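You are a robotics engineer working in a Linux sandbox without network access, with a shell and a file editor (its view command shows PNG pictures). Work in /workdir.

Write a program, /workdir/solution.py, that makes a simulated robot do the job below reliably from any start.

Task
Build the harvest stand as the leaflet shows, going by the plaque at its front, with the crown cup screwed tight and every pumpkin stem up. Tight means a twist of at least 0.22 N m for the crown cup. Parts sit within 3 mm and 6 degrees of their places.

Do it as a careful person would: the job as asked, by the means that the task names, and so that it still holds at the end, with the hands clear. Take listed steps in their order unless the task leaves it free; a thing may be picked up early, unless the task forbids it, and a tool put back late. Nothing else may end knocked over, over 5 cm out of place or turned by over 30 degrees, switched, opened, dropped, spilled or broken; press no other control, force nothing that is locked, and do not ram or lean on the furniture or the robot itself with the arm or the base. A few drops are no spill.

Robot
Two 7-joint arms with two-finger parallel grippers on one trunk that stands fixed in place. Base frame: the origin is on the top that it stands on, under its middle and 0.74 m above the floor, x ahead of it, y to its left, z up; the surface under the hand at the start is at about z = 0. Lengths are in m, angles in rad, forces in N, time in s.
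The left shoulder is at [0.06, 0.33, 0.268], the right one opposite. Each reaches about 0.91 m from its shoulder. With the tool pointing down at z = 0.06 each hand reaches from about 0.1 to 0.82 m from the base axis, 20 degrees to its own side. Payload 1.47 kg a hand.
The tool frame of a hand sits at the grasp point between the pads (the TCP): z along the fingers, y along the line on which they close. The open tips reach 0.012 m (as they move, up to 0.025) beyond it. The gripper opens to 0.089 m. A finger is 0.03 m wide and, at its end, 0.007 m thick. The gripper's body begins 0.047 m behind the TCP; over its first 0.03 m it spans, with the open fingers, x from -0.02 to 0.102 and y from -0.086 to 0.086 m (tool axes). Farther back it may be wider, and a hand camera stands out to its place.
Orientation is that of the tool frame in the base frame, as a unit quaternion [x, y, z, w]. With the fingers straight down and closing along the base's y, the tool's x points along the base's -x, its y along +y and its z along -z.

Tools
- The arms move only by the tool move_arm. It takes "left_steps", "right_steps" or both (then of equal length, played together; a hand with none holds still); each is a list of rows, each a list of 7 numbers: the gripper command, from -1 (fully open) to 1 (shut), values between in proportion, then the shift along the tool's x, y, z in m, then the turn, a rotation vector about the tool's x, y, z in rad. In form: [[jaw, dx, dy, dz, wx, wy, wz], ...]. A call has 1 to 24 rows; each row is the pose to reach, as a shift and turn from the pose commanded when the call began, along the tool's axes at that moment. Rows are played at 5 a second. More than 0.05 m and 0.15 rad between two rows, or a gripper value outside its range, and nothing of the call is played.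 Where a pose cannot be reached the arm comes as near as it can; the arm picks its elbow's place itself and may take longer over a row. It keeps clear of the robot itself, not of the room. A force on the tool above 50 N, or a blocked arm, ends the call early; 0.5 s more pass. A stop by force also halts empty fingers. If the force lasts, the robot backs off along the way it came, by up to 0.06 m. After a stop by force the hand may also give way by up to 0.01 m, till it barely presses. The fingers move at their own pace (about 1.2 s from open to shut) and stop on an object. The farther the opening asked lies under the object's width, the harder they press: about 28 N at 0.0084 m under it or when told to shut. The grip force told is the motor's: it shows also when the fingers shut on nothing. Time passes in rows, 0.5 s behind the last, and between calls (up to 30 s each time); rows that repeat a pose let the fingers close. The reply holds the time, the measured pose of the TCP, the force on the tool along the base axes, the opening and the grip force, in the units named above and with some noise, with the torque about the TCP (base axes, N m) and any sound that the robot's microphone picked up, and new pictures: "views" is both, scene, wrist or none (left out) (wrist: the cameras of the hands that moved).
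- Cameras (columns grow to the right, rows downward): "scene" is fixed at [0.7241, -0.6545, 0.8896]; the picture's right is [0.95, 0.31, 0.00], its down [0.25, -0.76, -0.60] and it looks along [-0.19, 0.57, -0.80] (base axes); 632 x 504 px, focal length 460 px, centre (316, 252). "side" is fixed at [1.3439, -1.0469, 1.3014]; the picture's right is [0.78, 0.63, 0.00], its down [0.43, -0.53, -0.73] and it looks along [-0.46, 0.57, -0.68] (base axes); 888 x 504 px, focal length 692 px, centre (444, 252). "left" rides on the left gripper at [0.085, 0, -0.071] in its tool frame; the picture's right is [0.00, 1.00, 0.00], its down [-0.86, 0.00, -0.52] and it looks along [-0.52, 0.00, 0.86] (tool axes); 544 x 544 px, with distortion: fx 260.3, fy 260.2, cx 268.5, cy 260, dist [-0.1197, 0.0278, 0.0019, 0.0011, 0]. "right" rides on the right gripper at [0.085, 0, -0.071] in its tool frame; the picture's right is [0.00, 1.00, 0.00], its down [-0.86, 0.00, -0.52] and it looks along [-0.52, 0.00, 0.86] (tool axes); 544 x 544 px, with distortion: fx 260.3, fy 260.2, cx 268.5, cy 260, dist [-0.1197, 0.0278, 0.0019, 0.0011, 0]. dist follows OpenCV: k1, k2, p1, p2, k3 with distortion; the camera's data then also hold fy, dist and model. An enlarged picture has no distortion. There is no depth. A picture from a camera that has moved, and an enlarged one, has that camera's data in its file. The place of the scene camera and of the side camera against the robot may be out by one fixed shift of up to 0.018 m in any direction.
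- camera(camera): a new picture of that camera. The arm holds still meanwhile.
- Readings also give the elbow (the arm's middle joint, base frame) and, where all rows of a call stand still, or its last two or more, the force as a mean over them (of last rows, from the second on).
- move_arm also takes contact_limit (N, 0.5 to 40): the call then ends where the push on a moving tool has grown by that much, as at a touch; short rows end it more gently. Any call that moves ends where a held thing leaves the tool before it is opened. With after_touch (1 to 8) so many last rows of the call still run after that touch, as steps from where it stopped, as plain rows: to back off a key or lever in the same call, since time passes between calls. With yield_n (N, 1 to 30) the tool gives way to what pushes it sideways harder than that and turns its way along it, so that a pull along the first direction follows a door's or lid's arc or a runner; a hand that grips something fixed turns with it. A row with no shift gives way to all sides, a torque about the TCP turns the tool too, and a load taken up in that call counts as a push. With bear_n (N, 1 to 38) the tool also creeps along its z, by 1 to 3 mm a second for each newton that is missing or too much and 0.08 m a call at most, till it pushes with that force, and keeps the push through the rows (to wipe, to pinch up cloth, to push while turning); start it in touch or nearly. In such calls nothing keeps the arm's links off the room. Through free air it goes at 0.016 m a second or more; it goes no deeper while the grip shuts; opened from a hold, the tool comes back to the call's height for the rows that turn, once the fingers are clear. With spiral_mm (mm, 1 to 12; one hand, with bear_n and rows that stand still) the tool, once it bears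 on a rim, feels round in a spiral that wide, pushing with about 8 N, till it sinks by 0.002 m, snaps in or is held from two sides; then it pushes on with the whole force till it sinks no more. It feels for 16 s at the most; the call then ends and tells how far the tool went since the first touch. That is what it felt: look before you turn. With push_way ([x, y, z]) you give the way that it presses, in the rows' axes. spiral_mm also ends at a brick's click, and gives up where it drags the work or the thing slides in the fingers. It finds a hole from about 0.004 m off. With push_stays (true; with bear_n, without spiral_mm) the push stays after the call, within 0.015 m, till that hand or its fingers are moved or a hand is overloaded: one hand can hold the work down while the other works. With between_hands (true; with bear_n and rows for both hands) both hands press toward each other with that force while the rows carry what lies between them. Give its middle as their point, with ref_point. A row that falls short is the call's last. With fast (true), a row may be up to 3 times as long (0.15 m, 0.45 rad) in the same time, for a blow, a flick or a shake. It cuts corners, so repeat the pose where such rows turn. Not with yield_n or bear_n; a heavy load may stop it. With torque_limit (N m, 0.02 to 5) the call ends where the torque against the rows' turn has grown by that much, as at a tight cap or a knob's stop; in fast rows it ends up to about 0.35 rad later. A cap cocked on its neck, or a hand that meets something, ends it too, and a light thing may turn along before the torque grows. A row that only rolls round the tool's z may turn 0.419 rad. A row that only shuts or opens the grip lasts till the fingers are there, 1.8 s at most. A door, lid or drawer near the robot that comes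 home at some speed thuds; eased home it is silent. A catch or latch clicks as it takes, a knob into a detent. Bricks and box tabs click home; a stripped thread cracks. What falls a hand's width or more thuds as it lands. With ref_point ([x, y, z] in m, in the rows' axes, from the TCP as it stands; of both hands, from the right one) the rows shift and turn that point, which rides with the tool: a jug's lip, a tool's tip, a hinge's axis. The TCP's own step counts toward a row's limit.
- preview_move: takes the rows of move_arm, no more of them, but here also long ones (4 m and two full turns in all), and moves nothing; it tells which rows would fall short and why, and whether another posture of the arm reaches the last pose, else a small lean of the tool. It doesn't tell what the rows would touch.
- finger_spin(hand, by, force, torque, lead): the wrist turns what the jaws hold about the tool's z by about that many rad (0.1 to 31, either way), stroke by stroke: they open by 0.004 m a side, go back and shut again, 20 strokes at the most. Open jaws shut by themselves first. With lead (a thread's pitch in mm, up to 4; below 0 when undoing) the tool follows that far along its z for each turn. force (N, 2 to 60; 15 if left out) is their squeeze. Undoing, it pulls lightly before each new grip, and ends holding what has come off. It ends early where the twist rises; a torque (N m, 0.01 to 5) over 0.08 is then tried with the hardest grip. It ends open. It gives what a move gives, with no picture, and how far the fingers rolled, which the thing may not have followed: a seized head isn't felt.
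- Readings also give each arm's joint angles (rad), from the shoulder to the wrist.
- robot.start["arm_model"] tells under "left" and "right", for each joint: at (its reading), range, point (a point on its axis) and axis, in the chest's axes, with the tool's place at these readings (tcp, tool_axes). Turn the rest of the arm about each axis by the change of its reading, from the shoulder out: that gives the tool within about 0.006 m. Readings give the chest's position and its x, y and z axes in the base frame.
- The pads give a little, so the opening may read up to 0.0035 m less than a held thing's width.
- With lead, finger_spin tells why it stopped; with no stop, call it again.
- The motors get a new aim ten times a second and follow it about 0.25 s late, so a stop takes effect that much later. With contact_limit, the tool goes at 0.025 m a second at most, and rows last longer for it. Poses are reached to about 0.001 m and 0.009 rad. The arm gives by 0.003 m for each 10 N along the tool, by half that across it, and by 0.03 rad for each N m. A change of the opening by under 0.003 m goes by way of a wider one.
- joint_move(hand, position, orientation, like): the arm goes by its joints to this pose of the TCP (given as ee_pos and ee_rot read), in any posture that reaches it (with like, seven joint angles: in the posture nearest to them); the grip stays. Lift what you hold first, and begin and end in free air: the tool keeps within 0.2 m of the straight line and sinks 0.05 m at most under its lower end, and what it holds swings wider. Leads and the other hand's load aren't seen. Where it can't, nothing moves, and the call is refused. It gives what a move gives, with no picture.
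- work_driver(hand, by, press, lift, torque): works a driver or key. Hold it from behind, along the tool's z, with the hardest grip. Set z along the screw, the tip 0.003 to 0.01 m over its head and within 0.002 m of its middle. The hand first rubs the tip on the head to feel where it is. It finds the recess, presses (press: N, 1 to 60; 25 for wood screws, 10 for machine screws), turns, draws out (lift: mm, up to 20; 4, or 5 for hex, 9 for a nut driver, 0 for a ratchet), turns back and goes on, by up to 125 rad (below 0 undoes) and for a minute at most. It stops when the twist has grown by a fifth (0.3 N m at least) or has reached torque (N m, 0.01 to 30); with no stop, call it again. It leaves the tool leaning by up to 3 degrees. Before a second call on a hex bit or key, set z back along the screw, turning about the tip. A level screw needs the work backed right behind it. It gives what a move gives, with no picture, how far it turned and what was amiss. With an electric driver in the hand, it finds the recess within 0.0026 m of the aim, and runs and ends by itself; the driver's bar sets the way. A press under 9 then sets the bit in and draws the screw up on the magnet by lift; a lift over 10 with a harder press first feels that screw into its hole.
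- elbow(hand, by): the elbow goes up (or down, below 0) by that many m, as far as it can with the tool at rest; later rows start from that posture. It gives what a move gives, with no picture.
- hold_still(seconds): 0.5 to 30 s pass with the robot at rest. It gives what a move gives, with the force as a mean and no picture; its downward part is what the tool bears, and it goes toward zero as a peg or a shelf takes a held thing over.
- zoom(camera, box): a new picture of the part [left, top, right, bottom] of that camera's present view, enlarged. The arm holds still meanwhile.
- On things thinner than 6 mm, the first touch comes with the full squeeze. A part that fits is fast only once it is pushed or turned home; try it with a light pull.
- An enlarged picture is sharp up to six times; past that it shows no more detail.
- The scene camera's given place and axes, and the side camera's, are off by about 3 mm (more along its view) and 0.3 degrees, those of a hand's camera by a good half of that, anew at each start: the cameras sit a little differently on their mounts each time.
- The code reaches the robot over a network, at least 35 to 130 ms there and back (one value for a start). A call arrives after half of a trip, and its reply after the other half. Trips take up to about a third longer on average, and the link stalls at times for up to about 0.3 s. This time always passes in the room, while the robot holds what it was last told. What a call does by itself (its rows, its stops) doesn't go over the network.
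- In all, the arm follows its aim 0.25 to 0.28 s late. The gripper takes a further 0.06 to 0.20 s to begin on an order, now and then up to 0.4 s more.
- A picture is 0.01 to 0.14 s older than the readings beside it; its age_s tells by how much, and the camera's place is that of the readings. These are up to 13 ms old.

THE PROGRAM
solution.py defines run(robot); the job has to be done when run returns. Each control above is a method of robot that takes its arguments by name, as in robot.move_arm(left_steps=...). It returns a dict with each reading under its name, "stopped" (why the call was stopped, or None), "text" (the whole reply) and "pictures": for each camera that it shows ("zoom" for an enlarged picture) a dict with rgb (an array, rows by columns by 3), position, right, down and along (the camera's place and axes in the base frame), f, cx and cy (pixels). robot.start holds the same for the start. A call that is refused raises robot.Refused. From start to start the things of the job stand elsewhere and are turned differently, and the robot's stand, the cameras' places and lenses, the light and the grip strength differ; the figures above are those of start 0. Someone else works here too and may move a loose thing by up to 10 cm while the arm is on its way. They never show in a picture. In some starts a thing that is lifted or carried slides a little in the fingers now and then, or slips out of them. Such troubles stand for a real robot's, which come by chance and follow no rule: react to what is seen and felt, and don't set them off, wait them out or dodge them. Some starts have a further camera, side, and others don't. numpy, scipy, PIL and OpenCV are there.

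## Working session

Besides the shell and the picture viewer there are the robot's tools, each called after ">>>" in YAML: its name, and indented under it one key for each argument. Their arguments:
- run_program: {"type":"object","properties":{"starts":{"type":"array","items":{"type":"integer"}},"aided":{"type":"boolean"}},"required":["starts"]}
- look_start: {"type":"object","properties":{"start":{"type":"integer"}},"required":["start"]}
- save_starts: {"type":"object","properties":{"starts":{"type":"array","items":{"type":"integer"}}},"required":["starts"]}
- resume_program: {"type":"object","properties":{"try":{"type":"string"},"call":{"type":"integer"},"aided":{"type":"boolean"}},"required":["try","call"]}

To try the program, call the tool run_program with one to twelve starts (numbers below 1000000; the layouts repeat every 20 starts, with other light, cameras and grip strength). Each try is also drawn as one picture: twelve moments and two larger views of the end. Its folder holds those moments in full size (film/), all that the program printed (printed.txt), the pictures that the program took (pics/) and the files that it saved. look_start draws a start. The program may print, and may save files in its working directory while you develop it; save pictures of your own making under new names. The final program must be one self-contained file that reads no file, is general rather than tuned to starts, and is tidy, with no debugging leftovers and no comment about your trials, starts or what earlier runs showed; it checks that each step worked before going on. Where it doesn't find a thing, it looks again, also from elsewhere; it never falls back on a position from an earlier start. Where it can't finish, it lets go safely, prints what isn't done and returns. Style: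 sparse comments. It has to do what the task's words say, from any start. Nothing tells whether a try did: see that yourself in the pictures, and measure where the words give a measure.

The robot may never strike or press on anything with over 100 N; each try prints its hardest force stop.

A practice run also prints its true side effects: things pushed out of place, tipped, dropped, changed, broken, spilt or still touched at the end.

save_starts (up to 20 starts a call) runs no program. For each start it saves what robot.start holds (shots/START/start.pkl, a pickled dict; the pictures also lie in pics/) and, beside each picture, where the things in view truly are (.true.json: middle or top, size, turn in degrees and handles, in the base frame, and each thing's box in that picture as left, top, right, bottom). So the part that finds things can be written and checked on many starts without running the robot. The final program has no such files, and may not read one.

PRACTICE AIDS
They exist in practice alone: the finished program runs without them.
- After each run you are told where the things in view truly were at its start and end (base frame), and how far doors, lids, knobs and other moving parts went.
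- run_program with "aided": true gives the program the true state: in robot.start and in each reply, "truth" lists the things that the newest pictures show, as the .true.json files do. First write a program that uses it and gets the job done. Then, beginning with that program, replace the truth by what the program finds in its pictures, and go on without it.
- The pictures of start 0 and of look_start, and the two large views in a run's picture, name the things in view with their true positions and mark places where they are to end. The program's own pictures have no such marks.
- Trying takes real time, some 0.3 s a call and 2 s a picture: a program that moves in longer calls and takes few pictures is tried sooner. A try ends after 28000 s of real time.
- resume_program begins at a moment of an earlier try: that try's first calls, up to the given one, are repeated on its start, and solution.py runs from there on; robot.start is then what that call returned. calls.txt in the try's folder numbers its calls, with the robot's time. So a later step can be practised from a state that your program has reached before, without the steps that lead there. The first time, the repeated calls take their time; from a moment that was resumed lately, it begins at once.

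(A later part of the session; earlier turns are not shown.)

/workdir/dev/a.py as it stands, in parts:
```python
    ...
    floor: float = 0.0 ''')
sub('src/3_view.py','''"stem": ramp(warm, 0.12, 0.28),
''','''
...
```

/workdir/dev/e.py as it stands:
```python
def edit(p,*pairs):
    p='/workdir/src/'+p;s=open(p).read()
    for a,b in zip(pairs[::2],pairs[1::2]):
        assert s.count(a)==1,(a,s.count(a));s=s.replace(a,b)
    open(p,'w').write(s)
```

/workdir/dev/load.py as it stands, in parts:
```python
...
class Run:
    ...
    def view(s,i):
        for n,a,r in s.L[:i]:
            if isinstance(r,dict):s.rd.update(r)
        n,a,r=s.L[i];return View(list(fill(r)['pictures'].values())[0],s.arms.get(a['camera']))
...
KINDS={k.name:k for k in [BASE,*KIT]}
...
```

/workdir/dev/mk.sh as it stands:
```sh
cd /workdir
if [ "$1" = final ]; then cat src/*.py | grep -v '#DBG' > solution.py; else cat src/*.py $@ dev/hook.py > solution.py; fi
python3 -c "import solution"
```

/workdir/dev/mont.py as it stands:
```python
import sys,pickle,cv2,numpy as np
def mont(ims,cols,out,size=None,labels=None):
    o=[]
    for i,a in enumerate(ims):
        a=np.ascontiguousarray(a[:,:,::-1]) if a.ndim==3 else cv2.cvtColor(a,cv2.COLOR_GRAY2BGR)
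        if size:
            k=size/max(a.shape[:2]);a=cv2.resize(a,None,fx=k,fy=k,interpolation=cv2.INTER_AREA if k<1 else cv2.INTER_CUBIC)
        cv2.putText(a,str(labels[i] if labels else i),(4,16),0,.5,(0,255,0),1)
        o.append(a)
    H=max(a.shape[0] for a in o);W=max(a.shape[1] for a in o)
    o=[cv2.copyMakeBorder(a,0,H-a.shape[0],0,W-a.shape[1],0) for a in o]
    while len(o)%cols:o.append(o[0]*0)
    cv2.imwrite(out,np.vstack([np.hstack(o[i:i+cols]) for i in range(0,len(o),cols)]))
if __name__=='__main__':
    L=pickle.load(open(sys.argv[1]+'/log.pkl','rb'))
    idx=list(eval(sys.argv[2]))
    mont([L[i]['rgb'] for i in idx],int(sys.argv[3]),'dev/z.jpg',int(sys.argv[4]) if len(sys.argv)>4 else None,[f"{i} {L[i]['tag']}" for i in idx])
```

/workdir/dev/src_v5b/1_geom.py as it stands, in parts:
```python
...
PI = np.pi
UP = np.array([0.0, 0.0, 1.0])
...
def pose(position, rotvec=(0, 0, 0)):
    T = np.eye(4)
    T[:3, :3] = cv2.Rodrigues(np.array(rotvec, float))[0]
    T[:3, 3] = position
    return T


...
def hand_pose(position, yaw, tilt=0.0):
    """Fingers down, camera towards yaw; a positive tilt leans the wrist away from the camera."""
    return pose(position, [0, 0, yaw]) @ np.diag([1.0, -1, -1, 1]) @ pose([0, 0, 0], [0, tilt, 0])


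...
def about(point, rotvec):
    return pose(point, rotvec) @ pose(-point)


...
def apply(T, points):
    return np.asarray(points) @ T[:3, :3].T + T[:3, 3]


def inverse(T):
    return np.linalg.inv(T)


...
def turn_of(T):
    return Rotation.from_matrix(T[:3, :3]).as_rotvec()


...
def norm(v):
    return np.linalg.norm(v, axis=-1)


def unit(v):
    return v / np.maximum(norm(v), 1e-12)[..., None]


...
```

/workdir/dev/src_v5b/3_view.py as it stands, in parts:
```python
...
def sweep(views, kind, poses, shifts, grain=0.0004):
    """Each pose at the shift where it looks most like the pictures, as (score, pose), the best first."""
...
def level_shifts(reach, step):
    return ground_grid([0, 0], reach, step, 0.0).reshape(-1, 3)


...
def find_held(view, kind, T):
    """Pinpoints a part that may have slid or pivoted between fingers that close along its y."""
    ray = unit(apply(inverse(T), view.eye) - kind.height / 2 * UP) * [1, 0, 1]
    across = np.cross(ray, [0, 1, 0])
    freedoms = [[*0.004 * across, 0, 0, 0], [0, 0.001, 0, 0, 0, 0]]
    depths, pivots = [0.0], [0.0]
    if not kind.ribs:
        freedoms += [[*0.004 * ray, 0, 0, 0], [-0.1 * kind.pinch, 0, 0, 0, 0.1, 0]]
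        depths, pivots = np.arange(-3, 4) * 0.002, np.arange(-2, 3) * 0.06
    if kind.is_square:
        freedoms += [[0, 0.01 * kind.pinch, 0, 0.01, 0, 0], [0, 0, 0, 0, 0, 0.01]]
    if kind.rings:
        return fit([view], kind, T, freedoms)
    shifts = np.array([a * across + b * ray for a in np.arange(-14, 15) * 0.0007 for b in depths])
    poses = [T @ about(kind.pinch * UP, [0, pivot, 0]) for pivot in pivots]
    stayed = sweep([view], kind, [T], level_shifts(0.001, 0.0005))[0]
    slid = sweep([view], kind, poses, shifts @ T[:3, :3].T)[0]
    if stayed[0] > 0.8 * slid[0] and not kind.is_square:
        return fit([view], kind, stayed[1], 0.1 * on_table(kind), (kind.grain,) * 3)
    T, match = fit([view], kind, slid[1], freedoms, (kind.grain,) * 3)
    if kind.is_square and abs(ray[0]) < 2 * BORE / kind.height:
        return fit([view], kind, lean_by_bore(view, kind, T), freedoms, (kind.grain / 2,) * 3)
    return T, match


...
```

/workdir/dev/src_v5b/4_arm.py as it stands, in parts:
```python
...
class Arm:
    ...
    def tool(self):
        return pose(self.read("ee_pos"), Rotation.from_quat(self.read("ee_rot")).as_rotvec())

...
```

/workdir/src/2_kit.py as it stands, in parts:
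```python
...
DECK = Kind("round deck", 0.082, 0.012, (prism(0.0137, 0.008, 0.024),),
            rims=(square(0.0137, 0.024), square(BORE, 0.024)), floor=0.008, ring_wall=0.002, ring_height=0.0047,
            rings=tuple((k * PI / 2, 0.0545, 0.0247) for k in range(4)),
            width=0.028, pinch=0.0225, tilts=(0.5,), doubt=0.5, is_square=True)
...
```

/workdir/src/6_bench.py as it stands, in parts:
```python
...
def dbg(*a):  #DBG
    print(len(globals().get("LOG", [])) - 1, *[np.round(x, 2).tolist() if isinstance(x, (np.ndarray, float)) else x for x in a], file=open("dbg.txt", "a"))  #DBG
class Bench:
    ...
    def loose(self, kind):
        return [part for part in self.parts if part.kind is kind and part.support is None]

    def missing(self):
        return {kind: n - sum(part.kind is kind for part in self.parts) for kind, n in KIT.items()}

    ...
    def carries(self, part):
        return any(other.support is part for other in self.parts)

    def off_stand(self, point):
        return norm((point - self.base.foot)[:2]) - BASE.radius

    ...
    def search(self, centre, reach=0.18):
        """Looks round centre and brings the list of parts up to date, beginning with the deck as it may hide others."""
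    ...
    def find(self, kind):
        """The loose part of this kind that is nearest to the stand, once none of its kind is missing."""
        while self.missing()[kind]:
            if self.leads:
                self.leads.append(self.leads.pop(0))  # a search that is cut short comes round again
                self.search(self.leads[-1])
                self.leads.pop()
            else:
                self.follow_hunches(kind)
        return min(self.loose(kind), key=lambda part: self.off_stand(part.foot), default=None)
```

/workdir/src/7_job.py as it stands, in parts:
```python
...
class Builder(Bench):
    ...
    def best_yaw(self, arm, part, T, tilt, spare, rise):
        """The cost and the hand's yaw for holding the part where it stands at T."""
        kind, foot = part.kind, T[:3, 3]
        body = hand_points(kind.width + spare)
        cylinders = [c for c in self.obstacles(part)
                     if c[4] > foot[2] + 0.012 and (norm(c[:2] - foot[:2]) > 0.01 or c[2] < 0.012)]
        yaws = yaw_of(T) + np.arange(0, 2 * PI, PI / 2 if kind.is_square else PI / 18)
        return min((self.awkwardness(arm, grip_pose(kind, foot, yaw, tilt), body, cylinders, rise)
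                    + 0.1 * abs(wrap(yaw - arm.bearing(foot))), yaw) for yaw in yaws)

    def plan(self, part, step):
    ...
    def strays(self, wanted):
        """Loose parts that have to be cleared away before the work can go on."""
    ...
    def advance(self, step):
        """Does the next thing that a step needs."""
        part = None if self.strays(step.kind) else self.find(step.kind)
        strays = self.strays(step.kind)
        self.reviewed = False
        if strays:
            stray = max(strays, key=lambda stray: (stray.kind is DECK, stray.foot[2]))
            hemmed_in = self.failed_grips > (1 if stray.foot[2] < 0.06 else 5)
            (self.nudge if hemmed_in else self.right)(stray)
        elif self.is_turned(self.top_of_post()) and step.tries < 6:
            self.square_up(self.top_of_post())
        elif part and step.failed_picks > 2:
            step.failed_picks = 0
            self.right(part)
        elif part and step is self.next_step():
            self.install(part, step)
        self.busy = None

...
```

```bash
cd /workdir; sed -i "s/for w in ((0,0,0).*/for w in ((0,0,0),(.5,.5,.5),(.75,.75,.75),(1,1,1)):/" dev/heldreg.py; python3 dev/heldreg.py | grep -v axis; cat dev/slide.py | head -30; python3 - <<'E'
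import glob,re,numpy as np
for f in sorted(glob.glob('/workdir/runs/0[123]*_start*/dbg.txt')):
    if int(f.split('/')[-2][:3])<22: continue
    k=None
    for l in open(f):
        m=re.match(r'\d+ (\w[\w ]+?) (left|right) tilt (\S+)',l)
        if m:k=(m[1],m[3]);n=0
        if '  held [' in l and k:
            n+=1
            v=[np.array(eval(x)) for x in re.findall(r'\[[^]]*\]',l)]
            if np.linalg.norm(v[0])>2.3 and k[0] not in('long spacer',):print(f.split('/')[-2],k,n,v[0],v[1],l.split()[-2:])
E
```

```text
thumb pot 170 of 173
    undo (0, 0, 0) [0.61 1.21 1.56]
    undo (0.5, 0.5, 0.5) [0.52 1.12 1.59]
    undo (0.75, 0.75, 0.75) [0.5  1.07 1.62]
    undo (1, 1, 1) [0.55 1.08 1.64]
thyme plug 160 of 166
    undo (0, 0, 0) [1.2  2.73 3.19]
    undo (0.5, 0.5, 0.5) [1.13 2.59 3.18]
    undo (0.75, 0.75, 0.75) [1.1  2.54 3.25]
    undo (1, 1, 1) [1.15 2.48 3.32]
white pumpkin 176 of 180
    undo (0, 0, 0) [0.88 1.82 2.55]
    undo (0.5, 0.5, 0.5) [0.74 1.62 2.22]
    undo (0.75, 0.75, 0.75) [0.69 1.55 2.16]
    undo (1, 1, 1) [0.7  1.56 2.07]
candle cup 96 of 96
    undo (0, 0, 0) [0.57 1.06 1.3 ]
    undo (0.5, 0.5, 0.5) [0.46 1.04 1.32]
    undo (0.75, 0.75, 0.75) [0.47 1.06 1.33]
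    undo (1, 1, 1) [0.49 1.17 1.39]
candle 95 of 95
    undo (0, 0, 0) [0.71 1.31 1.7 ]
    undo (0.5, 0.5, 0.5) [0.65 1.09 1.3 ]
    undo (0.75, 0.75, 0.75) [0.57 1.11 1.3 ]
    undo (1, 1, 1) [0.55 1.19 1.46]
orange pumpkin 142 of 144
    undo (0, 0, 0) [0.99 2.1  2.52]
    undo (0.5, 0.5, 0.5) [0.79 1.77 2.2 ]
    undo (0.75, 0.75, 0.75) [0.76 1.68 2.08]
    undo (1, 1, 1) [0.77 1.65 2.01]
from load import *
import re,ast
for f in sorted(glob.glob('/workdir/runs/02[5-9]*/dbg.txt')+glob.glob('/workdir/runs/03*/dbg.txt')):
    d=f.split('/')[-2];cur=None;H=[];o=[];drop=False
    def flush(end):
        if H and (end or np.abs(np.sum([h[0] for h in H],0))[2]>3.5 or abs(sum(h[1] for h in H))>4 or np.ptp([h[2] for h in H])>.8):
            o.append('%s%s dz%s gap%s'%(cur.split()[-1][:4] if 'pump' not in cur else cur[:3],end,[round(h[0][2]) for h in H],'/'.join('%.1f'%h[2] for h in (H[0],H[-1]))))
        H.clear()
    for l in open(f):
        m=re.match(r'(\d+) (\S.*?) (left|right) tilt',l)
        if m:flush('');cur=m[2];drop=False
        w=l.split()
        if len(w)>2 and w[1]=='DROP':drop=True
        if len(w)>2 and w[1]=='held' and cur:
            a=[ast.literal_eval(x) for x in re.findall(r'\[.*?\]',l)];H.append((np.array(a[0]),a[1][1],float(w[-1])))
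        if 'hand is empty' in l:flush('' if drop else '!OUT')
    flush('')
    if o:print(d[:3],d[9:],'; '.join(o).replace(', ',','))
022_start2 ('round deck', '0.5') 2 [ 0.12  0.11 -5.91] [-0.09 -1.17  0.  ] ['0.92', '28.0']
022_start2 ('orange pumpkin', '0.0') 8 [-2.35 -0.12 -0.8 ] [-0.01 -0.3   0.15] ['0.99', '27.8']
023_start1 ('thumb pot', '0.48') 2 [ 1.51  0.03 -6.24] [-0.   -2.84  0.  ] ['0.91', '49.6']
023_start18 ('thyme plug', '0.0') 2 [-2.15 -0.29 -1.72] [0.   1.04 0.  ] ['0.84', '41.2']
025_start17 ('white pumpkin', '-0.26') 2 [ 1.19 -0.05 -2.01] [ 0.  0. -0.] ['0.63', '51.3']
025_start17 ('candle', '0.48') 1 [-0.68 -0.06 -5.87] [0.   0.32 0.  ] ['0.91', '29.7']
025_start3 ('thyme plug', '0.0') 1 [1.05 0.07 6.46] [-0.   -0.05 -0.  ] ['0.88', '40.0']
025_start4 ('thyme plug', '0.0') 2 [-1.66  0.16 -2.  ] [0.   0.93 0.  ] ['0.84', '40.9']
025_start6 ('candle cup', '0.0') 2 [-1.25 -0.03 -4.83] [-0.    0.29 -0.  ] ['0.96', '42.9']
026_start30 ('thyme plug', '0.0') 1 [-1.43  0.19 -2.03] [-0.    1.19  0.  ] ['0.9', '40.9']
027_start8 ('thyme plug', '0.0') 1 [1.53 0.33 8.07] [0.   1.17 0.  ] ['0.84', '40.2']
028_start40 ('round deck', '0.5') 2 [ 0.19  0.1  -3.48] [ 0.02 -1.27 -0.02] ['0.93', '28.1']
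028_start41 ('thyme plug', '0.0') 2 [-2.12  0.06 -1.6 ] [ 0.   1.2 -0. ] ['0.95', '40.5']
028_start41 ('white pumpkin', '0.0') 2 [ 2.5  -0.11 -2.53] [ 0. -0. -0.] ['0.59', '50.7']
028_start41 ('short spacer', '0.7') 2 [ 0.19  0.01 -3.06] [-0.05 -1.73 -0.04] ['0.85', '27.7']
028_start44 ('short spacer', '0.0') 2 [ 2.37 -0.07 -0.13] [-0.28 -4.42  0.01] ['1.0', '28.2']
028_start45 ('candle cup', '0.0') 2 [-0.52  0.01 -6.8 ] [-0.    0.03 -0.  ] ['0.95', '43.1']
028_start47 ('thumb pot', '0.0') 2 [-5.9 -0.1 -3.2] [ 0.    1.61 -0.  ] ['0.51', '49.2']
028_start47 ('white pumpkin', '-0.26') 2 [ 1.29  0.02 -2.12] [-0.  0. -0.] ['0.72', '52.1']
029_start49 ('orange pumpkin', '0.0') 3 [ 5.97  0.19 -6.14] [-0.  0.  0.] ['0.66', '42.4']
029_start57 ('short spacer', '0.7') 2 [-0.43  0.06 -2.84] [0.41 0.06 0.08] ['0.93', '27.9']
033_start12 ('thumb pot', '0.0') 2 [-7.04  0.09 -3.28] [-0.   6.3  0. ] ['0.67', '49.4']
033_start12 ('thumb pot', '0.0') 3 [ 1.74 -0.75  5.55] [-0.   -0.87 -0.  ] ['0.62', '48.8']
033_start12 ('thumb pot', '0.0') 1 [ 6.35 -0.27  1.14] [-0.   -8.95 -0.  ] ['0.43', '49.3']
033_start12 ('thyme plug', '0.0') 3 [-1.58  0.05 -1.79] [ 0.    1.09 -0.  ] ['0.88', '40.0']
033_start12 ('crown cup', '0.0') 1 [-1.000e-02 -5.000e-02 -1.178e+01] [-0.    7.58  0.  ] ['0.38', '50.7']
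033_start14 ('candle cup', '0.0') 1 [ 1.91 -0.    4.14] [ 0.    0.03 -0.  ] ['0.94', '43.4']
033_start14 ('candle', '0.0') 2 [-0.76 -0.01 -4.21] [-0.    0.42  0.  ] ['0.95', '29.7']
033_start14 ('short spacer', '0.0') 1 [-2.27 -0.04 -0.84] [-0.01 -0.23 -0.1 ] ['1.0', '27.5']
033_start16 ('round deck', '0.5') 2 [ 0.9   0.21 -3.04] [-0.22 -1.9  -0.03] ['0.89', '28.0']
033_start16 ('round deck', '0.5') 3 [-0.23 -0.12 -5.15] [0.39 0.34 0.01] ['0.86', '28.0']
033_start18 ('orange pumpkin', '0.0') 3 [ 5.28  0.46 -5.62] [0. 0. 0.] ['0.67', '41.8']
033_start4 ('thyme plug', '0.0') 3 [-2.12  0.16 -2.27] [-0.    1.32 -0.  ] ['0.86', '41.2']
033_start57 ('thyme plug', '0.17') 1 [-8.51 -0.   -1.52] [ 0.    1.14 -0.  ] ['0.92', '40.3']
033_start6 ('thumb pot', '0.0') 2 [-6.43  0.04 -3.42] [ 0.    2.77 -0.  ] ['0.57', '49.8']
033_start6 ('thumb pot', '0.0') 1 [ 3.94 -0.55 -0.57] [ 0.   -8.25  0.  ] ['0.45', '49.1']
033_start63 ('round deck', '0.5') 2 [ 0.71  0.05 -3.49] [-0.25 -1.69 -0.17] ['0.9', '27.9']
034_start22 ('thyme plug', '0.0') 3 [-2.19  0.07 -2.41] [ 0.    1.37 -0.  ] ['0.92', '40.2']
034_start23 ('thyme plug', '0.0') 2 [-1.85  0.33  3.71] [ 0.    1.36 -0.  ] ['0.63', '39.9']
034_start26 ('thyme plug', '0.0') 1 [-1.92 -0.11 -2.74] [ 0.    1.56 -0.  ] ['0.96', '41.3']
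034_start26 ('candle', '0.0') 2 [ 0.16  0.12 -3.86] [ 0.   -0.63 -0.  ] ['0.95', '29.5']
034_start61 ('thumb pot', '0.17') 2 [-2.39  0.39 -9.78] [ 0.    1.82 -0.  ] ['0.83', '50.7']
038_start83 ('thyme plug', '0.0') 2 [-1.76 -0.21 -1.5 ] [0.   0.94 0.  ] ['0.83', '40.9']
038_start83 ('thyme plug', '0.0') 1 [-1.81 -0.1  -1.95] [0.   1.37 0.  ] ['0.8', '41.3']
038_start83 ('thyme plug', '0.0') 1 [-2.28  0.13 -1.29] [0.   1.32 0.  ] ['0.89', '39.8']
038_start86 ('thyme plug', '0.0') 1 [-2.84  0.02 -1.28] [-0.    1.09  0.  ] ['0.91', '41.0']
038_start86 ('short spacer', '0.0') 2 [ 0.04  0.18 -4.5 ] [ 0.3   0.05 -0.  ] ['0.99', '28.1']
038_start90 ('thyme plug', '0.0') 3 [-1.93  0.19 -2.4 ] [-0.    0.96  0.  ] ['0.86', '40.8']
038_start90 ('thyme plug', '0.0') 1 [-2.18  0.14 -2.54] [0.   1.29 0.  ] ['0.85', '41.3']
038_start90 ('thyme plug', '0.0') 1 [-2.38 -0.06 -2.13] [-0.    1.78 -0.  ] ['0.8', '40.2']
038_start91 ('thyme plug', '0.0') 1 [-2.55  0.24 -1.87] [0.   1.17 0.  ] ['0.86', '40.7']
```

```bash
cd /workdir/dev; python3 - <<'E'
from e import edit
edit('3_view.py',
"""    ray = unit(apply(inverse(T), view.eye) - kind.height / 2 * UP) * [1, 0, 1]
    across = np.cross(ray, [0, 1, 0])
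    freedoms = [[*0.004 * across, 0, 0, 0], [0, 0.001, 0, 0, 0, 0]]
    depths, pivots = [0.0], [0.0]
    if not kind.ribs:
        freedoms += [[*0.004 * ray, 0, 0, 0], [-0.1 * kind.pinch, 0, 0, 0, 0.1, 0]]
        depths, pivots = np.arange(-3, 4) * 0.002, np.arange(-2, 3) * 0.06
""",
"""    ray = unit(apply(inverse(T), view.eye) - kind.height / 2 * UP) * [1, 0, 1]
    across = np.cross(ray, [0, 1, 0])
    freedoms = [[*0.004 * across, 0, 0, 0], [0, 0.001, 0, 0, 0, 0],
                [*0.004 * ray, 0, 0, 0], [-0.1 * kind.pinch, 0, 0, 0, 0.1, 0]]
""",
"""    shifts = np.array([a * across + b * ray for a in np.arange(-14, 15) * 0.0007 for b in depths])
    poses = [T @ about(kind.pinch * UP, [0, pivot, 0]) for pivot in pivots]
    stayed = sweep([view], kind, [T], level_shifts(0.001, 0.0005))[0]
""",
"""    stayed = sweep([view], kind, [T], level_shifts(0.001, 0.0005))[0]
    if kind.ribs:  # a pumpkin is too uneven to show more than how far it has sunk
        score, sunk = sweep([view], kind, [T], np.outer(np.arange(12) * -0.001, UP))[0]
        return (T if stayed[0] > 0.9 * score else sunk), score
    shifts = np.array([a * 0.0007 * across + b * 0.002 * ray for a in range(-14, 15) for b in range(-3, 4)])
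    poses = [T @ about(kind.pinch * UP, [0, 0.06 * k, 0]) for k in range(-2, 3)]
""")
edit('7_job.py',
"""PI / 2 if kind.is_square else PI / 18)
""",
"""PI / 2 if kind.is_square else PI / 18)
        if kind is DECK and self.carries(part):  # the fingers do not fit between the hub and the candles
            yaws = yaws[1::2]
""")
E
grep -n "def sweep" -A22 ../src/3_view.py; grep -n "def likeness" -A30 ../src/3_view.py; cat load.py | head -60
```

```text
349:def sweep(views, kind, poses, shifts, grain=0.0004):
350-    """Each pose at the shift where it looks most like the pictures, as (score, pose), the best first."""
351-    found = []
352-    for T in poses:
353-        scores = np.mean([likeness(view, kind, T, shifts, grain) for view in views], 0)
354-        scores *= shifts[:, 2] + apply(T, kind.hull)[:, 2].min() > -0.002 - 2 * grain
355-        found.append((float(scores.max()), pose(shifts[scores.argmax()]) @ T))
356-    return best_first(found)
357-
358-
359-def on_table(kind):
360-    freedoms = np.diag([0.01, 0.01, 0, 0, 0, 0.2])
361-    return freedoms[[0, 1, 5] if kind.is_square or kind.rings else [0, 1]]
362-
363-
364-def level_shifts(reach, step):
365-    return ground_grid([0, 0], reach, step, 0.0).reshape(-1, 3)
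366-
367-
368-def cube_shifts(n, step):
369-    return np.array(list(product(np.arange(-n, n + 1) * step, repeat=3)))
370-
371-
330:def likeness(view, kind, T, shifts, grain):
331-    """How well the picture fits the part at T, for each of the shifts; the more of its edges show, the better."""
332-    spacing = max(0.002, 2.5 * grain)
333-    points, normals, _ = outline(view, kind, T, spacing)
334-    if len(points) < 10:
335-        return np.zeros(len(shifts))
336-    field = view.edge_field(max(round(2 * grain * view.scale(T[:3, 3])) / 2, 1.0), kind in (POT, WHITE))
337-    edges = view.sample(view.project_shifted(apply(T, points), shifts), field)
338-    usual = (2 * PI * kind.radius + kind.height) * (1 + 0.3 * len(kind.rims)) / spacing
339-    score = edges.reshape(len(shifts), -1) @ doubled(normals).ravel() / np.sqrt(len(points) * usual)
340-    if kind.ribs:
341-        score *= creasing(view, field, apply(T, kind.ribs), shifts)
342-    return score * (0.4 + 0.6 * cresting(view, kind, T, shifts))
343-
344-
345-def best_first(found):
346-    return sorted(found, key=lambda result: -result[0])
347-
348-
349-def sweep(views, kind, poses, shifts, grain=0.0004):
350-    """Each pose at the shift where it looks most like the pictures, as (score, pose), the best first."""
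351-    found = []
352-    for T in poses:
353-        scores = np.mean([likeness(view, kind, T, shifts, grain) for view in views], 0)
354-        scores *= shifts[:, 2] + apply(T, kind.hull)[:, 2].min() > -0.002 - 2 * grain
355-        found.append((float(scores.max()), pose(shifts[scores.argmax()]) @ T))
356-    return best_first(found)
357-
358-
359-def on_table(kind):
360-    freedoms = np.diag([0.01, 0.01, 0, 0, 0, 0.2])
import glob,pickle,json,sys,os,time
sys.path.insert(0,'/workdir/dev')
from mont import mont
for _f in sorted(glob.glob('/workdir/src/[0-9]*.py')): exec(compile(open(_f).read(),_f,'exec'))
def start(i): return pickle.load(open(f'/workdir/shots/{i}/start.pkl','rb'))
def truth(i):
    d={}
    for f in glob.glob(f'/workdir/shots/{i%20}/pics/*.true.json'):
        for t in json.load(open(f))['things']: d[(t['name'],tuple(t['centre']))]=t
    return list(d.values())
def runlog(d): return pickle.load(open(d+'/log.pkl','rb'))
def draw(im,view,kind,T,col=(0,0,255),k=1,r=4):
    p,n,b=outline(view,kind,T)
    for u in view.project(apply(T,p)): cv2.circle(im,tuple(np.round(((u+.5)*k-.5)*8).astype(int)),r,col,-1,cv2.LINE_AA,3)
    return im
def replies(d):
    L=runlog(d);files=sorted(glob.glob(d+'/pics/*.png'),key=lambda f:int(os.path.basename(f).split('_')[0]))
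    nums=sorted({int(os.path.basename(f).split('_')[0]) for f in files});k=0
    for n,a,r in L:
        if isinstance(r,dict) and r['pictures']:
            for c,p in r['pictures'].items(): p['file']=f'{d}/pics/{nums[k]:03d}_{c}.png' if k<len(nums) else None
            k+=1
    return L
def fill(r):
    r=dict(r);r['pictures']={c:dict(p,rgb=np.ascontiguousarray(cv2.imread(p['file'])[:,:,::-1])) for c,p in r['pictures'].items()};return r
class Run:
    def __init__(s,d):
        d=glob.glob(f'/workdir/runs/{d}')[0];s.L=replies(d);s.state=pickle.load(open(d+'/state.pkl','rb'));st=fill(s.L[0][2]);s.rd=dict(st)
        s.arms={h:Arm(type('R',(),{'start':st}),s.rd,h) for h in('left','right')}
        for h,a in s.arms.items():a.mount,a.cast=s.state['arms'][h]
    def view(s,i):
        for n,a,r in s.L[:i]:
            if isinstance(r,dict):s.rd.update(r)
        n,a,r=s.L[i];return View(list(fill(r)['pictures'].values())[0],s.arms.get(a['camera']))
    def pics(s,a,b): return [i for i in range(a,min(b+1,len(s.L))) if s.L[i][0] in('zoom','camera')]
    def show(s,idx,cols=4,size=400): mont([u8(s.view(i)) for i in idx],cols,'/workdir/dev/z.jpg',size,idx)
NAMES={'thumb pot':POT,'thyme plug':PLUG,'baby pumpkin':WHITE,'long spacer':LONG,'short spacer':SHORT,'round deck':DECK,'candle cup':CUP,'beeswax candle':CANDLE,'stand base':BASE}
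def parts(i):
    o=[(NAMES[t['name']],upright(*t['centre'][:2],t['foot_top_z'][0],np.radians(t['yaw']-90))) for t in truth(i)]
    D=[T for k,T in o if k is DECK][0]
    for k,x,y in((CANDLE,.505,.35),(ORANGE,.6,.135),(ORANGE,.6,.209),(ORANGE,.6,.282),(CROWN,.593,.363)): o.append((k,D@upright(x-.407,y-.225,0)))
    return o
def sview(s,c): return Arm(type('R',(),{'start':s}),s,c).lens if c in('left','right') else View(s['pictures'][c])
def unkeep(d):
    v=View.__new__(View);v.__dict__.update(d);v.rgb=v.rgb.astype(np.float32);return v
KINDS={k.name:k for k in [BASE,*KIT]}
def u8(v): return np.ascontiguousarray(v.rgb.astype(np.uint8))
np.set_printoptions(precision=2,suppress=True,linewidth=200)
def records(pat,**w):
    for d in sorted(glob.glob('/workdir/runs/'+pat)):
        if not os.path.exists(d+'/rec.pkl'):continue
        R=Run(os.path.basename(d))
        for e in pickle.load(open(d+'/rec.pkl','rb')):
            if all(e[k] in (v if isinstance(v,tuple) else (v,)) for k,v in w.items()):
                e['view']=R.view(e['i']);e['view'].hiders=e['hiders'];e['run']=os.path.basename(d);e['R']=R
                c=[t for t in e['truth'] or [] if t['name'] in NAMES and NAMES[t['name']].name==e['kind']]
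                e['true']=min(c,key=lambda t:norm(np.array(t['centre'])-e['T'][:3,3])) if c else None
                yield e
def drops(pat='022_*'):
    for d in sorted(glob.glob('/workdir/runs/'+pat)):
```

```bash
cd /workdir/dev; cat > heldtest.py <<'E'
from load import *
import re
for d in sys.argv[1:]:
    R=Run(d);cur=None;out=[]
    for l in open(f'/workdir/runs/{d}/dbg.txt'):
        m=re.match(r'\d+ (\w[\w ]+?) (left|right) tilt (\S+)',l);w=l.split()
        if m: cur=(KINDS[m[1]],m[2],float(m[3])) if 'pumpkin' in m[1] else None;continue
        if not cur or not w[0].isdigit(): continue
        i=int(w[0]);k,h,t=cur
        if w[1]=='pick': foot=np.array(eval(re.search(r'\[.*?\]',l)[0]))/1000
        elif w[1]=='gap':
            r=R.L[i][2];tool=pose(r[h+'_ee_pos'],Rotation.from_quat(r[h+'_ee_rot']).as_rotvec())
            ih=pose(apply(inverse(tool),foot)*[1,0,1],-turn_of(hand_pose(UP,0.,t)));out.append('|'+k.name[0])
        elif w[1]=='held':
            v=R.view(i);T0=v.tool@ih;T,s=find_held(v,k,T0);st=sweep([v],k,[T0],level_shifts(.001,.0005))[0][0];ih=inverse(v.tool)@T
            out.append('%d(%.2f)'%(round(1000*(T-T0)[2,3]),st/s))
        elif w[1]=='down': out.append('dn%.1f'%eval(re.search(r'\[.*?\]',l)[0])[2])
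        elif w[1] in('TROUBLE','DROP'): cur=None;out.append(w[1])
    print(d,' '.join(out))
E
python3 heldtest.py 025_start17 028_start41 028_start47 029_start49 033_start18 038_start83 038_start33 038_start91 2>&1 | tail -12; grep -A4 -E 'held \[5\.(97|28)' ../runs/029_start49/dbg.txt ../runs/033_start18/dbg.txt | cut -c20-140
```

```text
025_start17 |w 0(1.11) 0(1.16) 0(0.97) dn0.0 |w 0(1.31) DROP |w 0(1.11) -4(0.42) 0(1.22) dn2.2 |w 0(1.23) 0(1.13) 0(1.27) dn0.1 |w -1(0.88) DROP |w 0(1.23) 0(1.13) 0(1.09) dn0.7 |o 0(1.33) 0(1.18) 0(1.13) dn-0.2 |o 0(1.00) TROUBLE |o 0(1.12) 0(1.10) 0(1.14) dn-0.5 |o 0(1.00) 0(1.14) 0(1.05) dn0.5
028_start41 |w 0(1.27) -8(0.52) 0(1.05) dn-0.6 |w 0(1.11) 0(1.17) 0(1.04) dn-0.0 |w 0(1.27) 0(1.24) 0(1.16) dn0.1 |w 0(1.07) 0(1.04) -2(0.87) dn-0.1 |w 0(1.08) 0(1.00) 0(1.09) dn0.2 |w 0(1.00) 0(1.18) 0(1.05) dn0.2 |o 0(1.14) 0(1.16) 0(1.07) dn-0.2 |o 0(1.00) 0(1.03) 0(1.08) dn-0.1 |o 0(1.01) 0(0.98) 0(1.02) dn0.7
028_start47 |w 0(1.09) -3(0.65) 0(0.99) dn1.9 |w 0(0.90) 0(0.93) 0(1.02) dn1.0 |w 0(1.02) 0(1.00) 0(1.04) dn0.1 |w 0(0.94) 0(1.18) 0(1.20) dn0.1 |o 0(1.15) 0(1.08) 0(1.11) dn-0.3 |o 0(1.24) 0(1.10) 0(1.07) dn0.3 |o 0(1.06) 0(0.92) -1(0.90) dn0.7 |o 0(1.17) 0(1.13) 0(1.29) dn1.7
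029_start49 |w 0(1.03) 0(1.05) 0(1.02) dn-0.1 |w 0(1.03) 0(1.00) 0(1.25) dn0.2 |w -1(0.77) 0(1.25) 0(1.42) dn0.3 |o 0(1.07) 0(1.05) 0(1.01) dn0.0 |o 0(1.15) 0(1.01) 0(1.18) dn-1.4 |o 0(1.39) 0(1.48) 0(1.20) dn-0.2 |o 0(1.00) 0(1.03) 0(1.02) dn0.4
033_start18 |w 0(1.02) 0(1.02) 0(1.20) dn-0.2 |w 0(0.94) -1(0.88) 0(1.05) dn0.0 |w -1(0.88) 0(1.05) 0(1.28) dn0.1 |o 0(1.18) DROP |o 0(1.08) 0(1.21) 0(1.00) dn-0.0 |o 0(1.00) 0(1.14) 0(1.00) dn-0.0 |o 0(1.32) 0(1.18) 0(1.18) dn-0.7 |o 0(1.17) 0(1.11) 0(1.12) dn-0.5 |o 0(0.98) 0(0.99) 0(1.08) dn0.9
038_start83 |w 0(1.25) 0(1.07) 0(1.01) dn0.0 |w 0(1.06) 0(1.02) 0(0.95) dn0.2 |w 0(0.95) 0(1.13) 0(1.17) dn2.7 |o 0(1.01) 0(1.09) 0(1.06) dn-0.1 |o 0(1.49) 0(1.51) 0(1.17) dn-0.4 |o 0(1.01) 0(1.12) 0(0.93) dn-0.2 |o 0(1.29) 0(1.21) 0(1.21) dn-0.3 |o 0(1.44) 0(1.13) 0(1.65) dn0.0 |o 0(1.24) 0(1.14) 0(1.20) dn4.2
038_start33 |w 0(1.05) 0(1.22) 0(1.24) dn0.1 |w 0(1.10) 0(1.04) -1(0.85) dn0.6 |w 0(0.92) 0(1.07) 0(1.07) dn0.1 |w -2(0.87) 0(1.32) 0(1.40) dn0.1 |w -2(0.80) 0(1.04) 0(1.18) dn0.2 |o 0(1.37) 0(1.34) 0(1.22) dn0.6 |o 0(1.08) 0(1.37) 0(1.49) dn0.1 TROUBLE |o 0(1.16) 0(1.23) TROUBLE |o 0(1.16) 0(1.11) 0(1.14) dn-0.4 |o 0(1.00) 0(1.04) 0(0.94) dn0.1 |o 0(1.10) 0(1.59) 0(1.22) dn6.1 |o 0(1.93) 0(2.05) 0(1.64) dn0.2 |o 0(1.10) 0(0.97) 0(1.26) dn0.4
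038_start91 TROUBLE |w 0(1.15) 0(0.95) 0(1.00) dn0.9 |w 0(1.13) 0(0.98) -1(0.79) dn0.1 |w 0(1.05) 0(1.13) 0(1.11) dn0.0 |o 0(1.18) 0(1.02) 0(1.04) dn-0.0 |o 0(1.25) 0(1.06) 0(0.90) dn0.7 |o 0(1.00) 0(1.20) 0(1.04) dn3.7
/dbg.txt:513    held [5.97, 0.19, -6.14] [-0.0, 0.0, 0.0] 0.66 42.4
/dbg.txt-518    down [0.98, 0.42, -1.44] [-0.3, 0.7, -0.8]
/dbg.txt-522    placed 0.88
/dbg.txt-522    check orange pumpkin [-4.2, -1.29] -0.0
/dbg.txt-522 orange pumpkin right tilt 0.0 [2.09, 2.09]

/dbg.txt:825    held [5.28, 0.46, -5.62] [0.0, 0.0, 0.0] 0.67 41.8
/dbg.txt-828    down [-0.56, 0.15, -0.73] [0.0, 0.3, -0.7]
/dbg.txt-831    placed 0.9
/dbg.txt-831    check orange pumpkin [-7.55, 0.06] 0.0
/dbg.txt-831 orange pumpkin right tilt 0.0 [-8.7, 1.3]
```

```bash
cd /workdir/dev; cat > stops.py <<'E'
import glob,pickle,numpy as np,re
for f in sorted(glob.glob('/workdir/runs/0[23]*_start*/log.pkl')):
    d=f.split('/')[-2]
    if int(d[:3])<26: continue
    L=pickle.load(open(f,'rb'));T={}
    prev=''
    for l in open(f[:-7]+'dbg.txt'):
        w=l.split()
        if len(w)>1 and w[0].isdigit():
            if 'was stopped' in l or 'AGAIN' in l or 'not go down' in l or 'met something' in l:T[int(w[0])-('AGAIN' in l)]=prev+' '+w[1][0]
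            prev=w[1]
    for i,t in T.items():
        n,a,r=L[i]
        if not isinstance(r,dict) or not isinstance(L[i-1][2],dict):continue
        h='left' if 'left_steps' in a or a.get('hand')=='left' else 'right'
        j=i-1
        while not isinstance(L[j][2],dict) or h+'_ft_force' not in L[j][2]:j-=1
        b=L[j][2]
        print(d[:3],d[9:],i,t,(r['stopped'] or '')[11:17],a.get('contact_limit'),np.round(np.array(r[h+'_ft_force'])-b[h+'_ft_force'],1),'went',round(1000*np.linalg.norm(np.array(r[h+'_ee_pos'])-b[h+'_ee_pos'])),L[j][0][:5])
E
python3 stops.py
```

```text
027 11 326 held T row 2  4 [0.8 0.  2.2] went 6 move_
027 8 395 pick T row 5  5 [-1.4  0.6  1.2] went 26 move_
027 9 333 pick T row 5  5 [-1.1  0.9  1.1] went 28 move_
032 63 88 at T row 4  4 [-0.6  0.8  1.3] went 116 move_
032 63 107 at T row 4  4 [ 1.1 -0.7 -0.4] went 118 joint
033 12 153 down T row 4  4 [-1.1 -0.4  0.5] went 5 move_
033 16 133 down T row 3  4 [-1.5 -0.6  0.6] went 4 move_
033 6 175 down T row 3  4 [-0.3 -0.5  0. ] went 4 move_
034 26 542 down T row 4  4 [-0.4 -0.3  1.5] went 4 move_
034 26 663 down T row 2  4 [-0.9  0.2  1.2] went 3 move_
034 26 767 down T row 2  4 [-0.2  0.2  0.9] went 2 move_
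034 26 814 down T row 2  4 [0.4 0.1 0.3] went 2 move_
034 26 862 down T row 2  4 [ 0.3 -1.8  2.7] went 1 move_
034 26 908 down T row 2  4 [-1.3 -0.2  1.7] went 4 move_
034 26 955 down T row 2  4 [ 0.  -1.   0.7] went 2 move_
034 26 1003 down T row 2  4 [-0.7  0.9  0.8] went 2 move_
034 26 1050 down T row 2  4 [0.4 0.  1. ] went 2 move_
034 26 1098 down T row 2  4 [ 0.1 -0.6 -1.2] went 2 move_
034 26 1145 down T row 2  4 [0.7 0.7 1.6] went 1 move_
034 26 1191 down T row 2  4 [ 1.8 -0.7  1.5] went 3 move_
034 26 1240 down T row 2  4 [-0.2 -0.3  1.8] went 2 move_
034 26 1287 down T row 2  4 [0.1 0.8 1.9] went 1 move_
034 26 1333 down T row 2  4 [-0.1 -0.7  2.5] went 4 move_
038 33 750 SQUARE T row 4  5 [0.7 0.2 0.7] went 94 move_
038 33 768 SQUARE T row 4  5 [ 1.  -1.3  1.3] went 95 move_
038 33 809 held T row 1  4 [0.8 0.3 2. ] went 18 move_
038 86 137 down A row 3  4 [-0.7 -1.3  0.6] went 4 move_
```

```bash
cd /workdir/dev; python3 - <<'E'
from e import edit
edit('6_bench.py',
'''"""The loose part of this kind that is nearest to the stand, once none of its kind is missing."""''',
'''"""The loose parts of this kind, once none of its kind is missing."""''',
"""        return min(self.loose(kind), key=lambda part: self.off_stand(part.foot), default=None)
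""","""        return self.loose(kind)
""")
edit('7_job.py',
"""        part = None if self.strays(step.kind) else self.find(step.kind)
""",
"""        candidates = [] if self.strays(step.kind) else self.find(step.kind)
        part = min(candidates, key=lambda part: norm((part.pose - step.goal)[:2, 3]), default=None)
""")
E
cd ..; sh dev/mk.sh final; awk 'length>120' solution.py; grep -n -E 'dbg|LOG|NOTES|open\(' solution.py; python3 -m pyflakes solution.py 2>&1 | head; wc -l solution.py; diff solution_v5_final.py solution.py | grep '^>'
```

```text
python3.13: No module named pyflakes
1915 solution.py
>     deeper: float = 0.0    # how much lower they hold it where nothing is in their way
>             rims=(circle(0.0179, 0.0475), circle(0.0206, 0.0438)), width=0.0412, pinch=0.048, deeper=0.006,
>             marks=(("green", circle(0.009, 0.072, 12)),), doubt=0.32,
>             crest=(("green", circle(0.011, 0.068, 24)),), crest_from=-0.6)
>                 (("pale", circle(0.018, 0.028, 12)), ("stem", circle(0.002, 0.040, 4))), deeper=0.0025, doubt=0.25)
>                  (("orange", circle(0.016, 0.020, 16)),), deeper=0.0045)
>     freedoms = [[*0.004 * across, 0, 0, 0], [0, 0.001, 0, 0, 0, 0],
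>                 [*0.004 * ray, 0, 0, 0], [-0.1 * kind.pinch, 0, 0, 0, 0.1, 0]]
>     if kind.ribs:  # a pumpkin is too uneven to show more than how far it has sunk
>         score, sunk = sweep([view], kind, [T], np.outer(np.arange(12) * -0.001, UP))[0]
>         return (T if stayed[0] > 0.9 * score else sunk), score
>     shifts = np.array([a * 0.0007 * across + b * 0.002 * ray for a in range(-14, 15) for b in range(-3, 4)])
>     poses = [T @ about(kind.pinch * UP, [0, 0.06 * k, 0]) for k in range(-2, 3)]
>         self.guesses_left = 2
>         hunches = spread_out(self.hunches.pop(kind, []), kind, 1)[:3]
>         if not self.guesses_left or not any(self.examine(kind, T, 0.8) for _, T in hunches):
>         self.guesses_left -= 1
>         """The loose parts of this kind, once none of its kind is missing."""
>         return self.loose(kind)
> PLAY, TOLERANCE = 0.001, 0.003
>         if kind is DECK and self.carries(part):  # the fingers do not fit between the hub and the candles
>             yaws = yaws[1::2]
>         deeper = kind.deeper * (self.off_stand(part.foot) > 0)
>         hold = grip_pose(kind, -deeper * UP, turn, tilt)
>         hover = kind.height - kind.pinch + deeper + 0.028 + 0.012 * (kind is DECK)
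>     def sight(self, arm, support, points=None):
>         """Measures a part that carries others, or is about to."""
>         view = self.look_at(arm, support, points=points)
>         over_rim = step.goal[2, 3] + step.entry + 0.001 - apply(seated, hand_points(arm.gap))[:, 2].min()
>         end, limit = (-0.001, 6) if on_post else (max(over_rim, -0.001), 4)
>         heights = np.r_[np.arange(step.entry - 0.002, end + 0.003, -0.02), end + 0.003, end + 0.001, end, end]
>         arm.play([raised(seated, height) for height in heights], contact_limit=limit)
>         for _ in range(3):
>             if above() > deep_enough and on_post:
>             elif above() > deep_enough:
>                 arm.play([raised(arm.tool, 0.003)])
>                 arm.play([raised(arm.tool, height - above()) for height in heights[-4:]], contact_limit=limit)
>             arm.settle(raised(seated, above() + 0.002 * (end < 0.002)), self.in_hand[:3, 3], 0.0006)
>         self.sight(arm, step.support, apply(self.base.pose, POST_END) if kind in ON_POST else None)
>     def release(self, arm, spare=0.012):
>         arm.set_opening(max(kind.width, arm.loaded * arm.gap) + spare)
>     def top_of_post(self):
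>         """The step of the uppermost part on the post, or else of the base."""
>         done = [step for step in self.steps if step.kind in ON_POST and self.is_done(step)]
>         return done[-1] if done else self.steps[0].under
> 
>         """Measures a part in its place, and before it the deck, which turns at a light touch."""
>         part, top = step.part, self.top_of_post()
>         if top.kind is DECK and step is not top:
>             self.sight(arm, top.part)
>             self.shift(part, T)
>         allowed = 0.022 if step.kind is DECK else 0.06
>         return step.kind.is_square and abs(wrap(yaw_of(step.part.pose) - yaw_of(step.goal), PI / 2)) > allowed
>         spare = 0.008 if self.carries(part) else 0.012
>         arm.opening = part.kind.width + spare
>         self.held = part
>         self.shift(part, step.goal)
>         self.release(arm, spare)
>         candidates = [] if self.strays(step.kind) else self.find(step.kind)
>         part = min(candidates, key=lambda part: norm((part.pose - step.goal)[:2, 3]), default=None)
>         elif self.is_turned(self.top_of_post()) and step.tries < 6:
>             self.square_up(self.top_of_post())
>         worst, name = max((norm((step.part.pose - step.ideal)[:3, 3]), step.kind.name)
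>                           for step in self.steps if step.has_play)
>         print(f"All parts are on the stand, and the crown cup bore {self.tightness:.2f} N m.")
>         if worst > TOLERANCE:
>             print(f"Not done: one {name} seems to sit {1000 * worst:.1f} mm from its place.")
>         else:
>             print(f"The loose parts sit within {1000 * worst:.1f} mm of their places.")
```

```bash
cd /workdir; cp solution.py solution_v6_final.py; cp -r src dev/src_v6; sh dev/mk.sh
```

```text
(no output)
```

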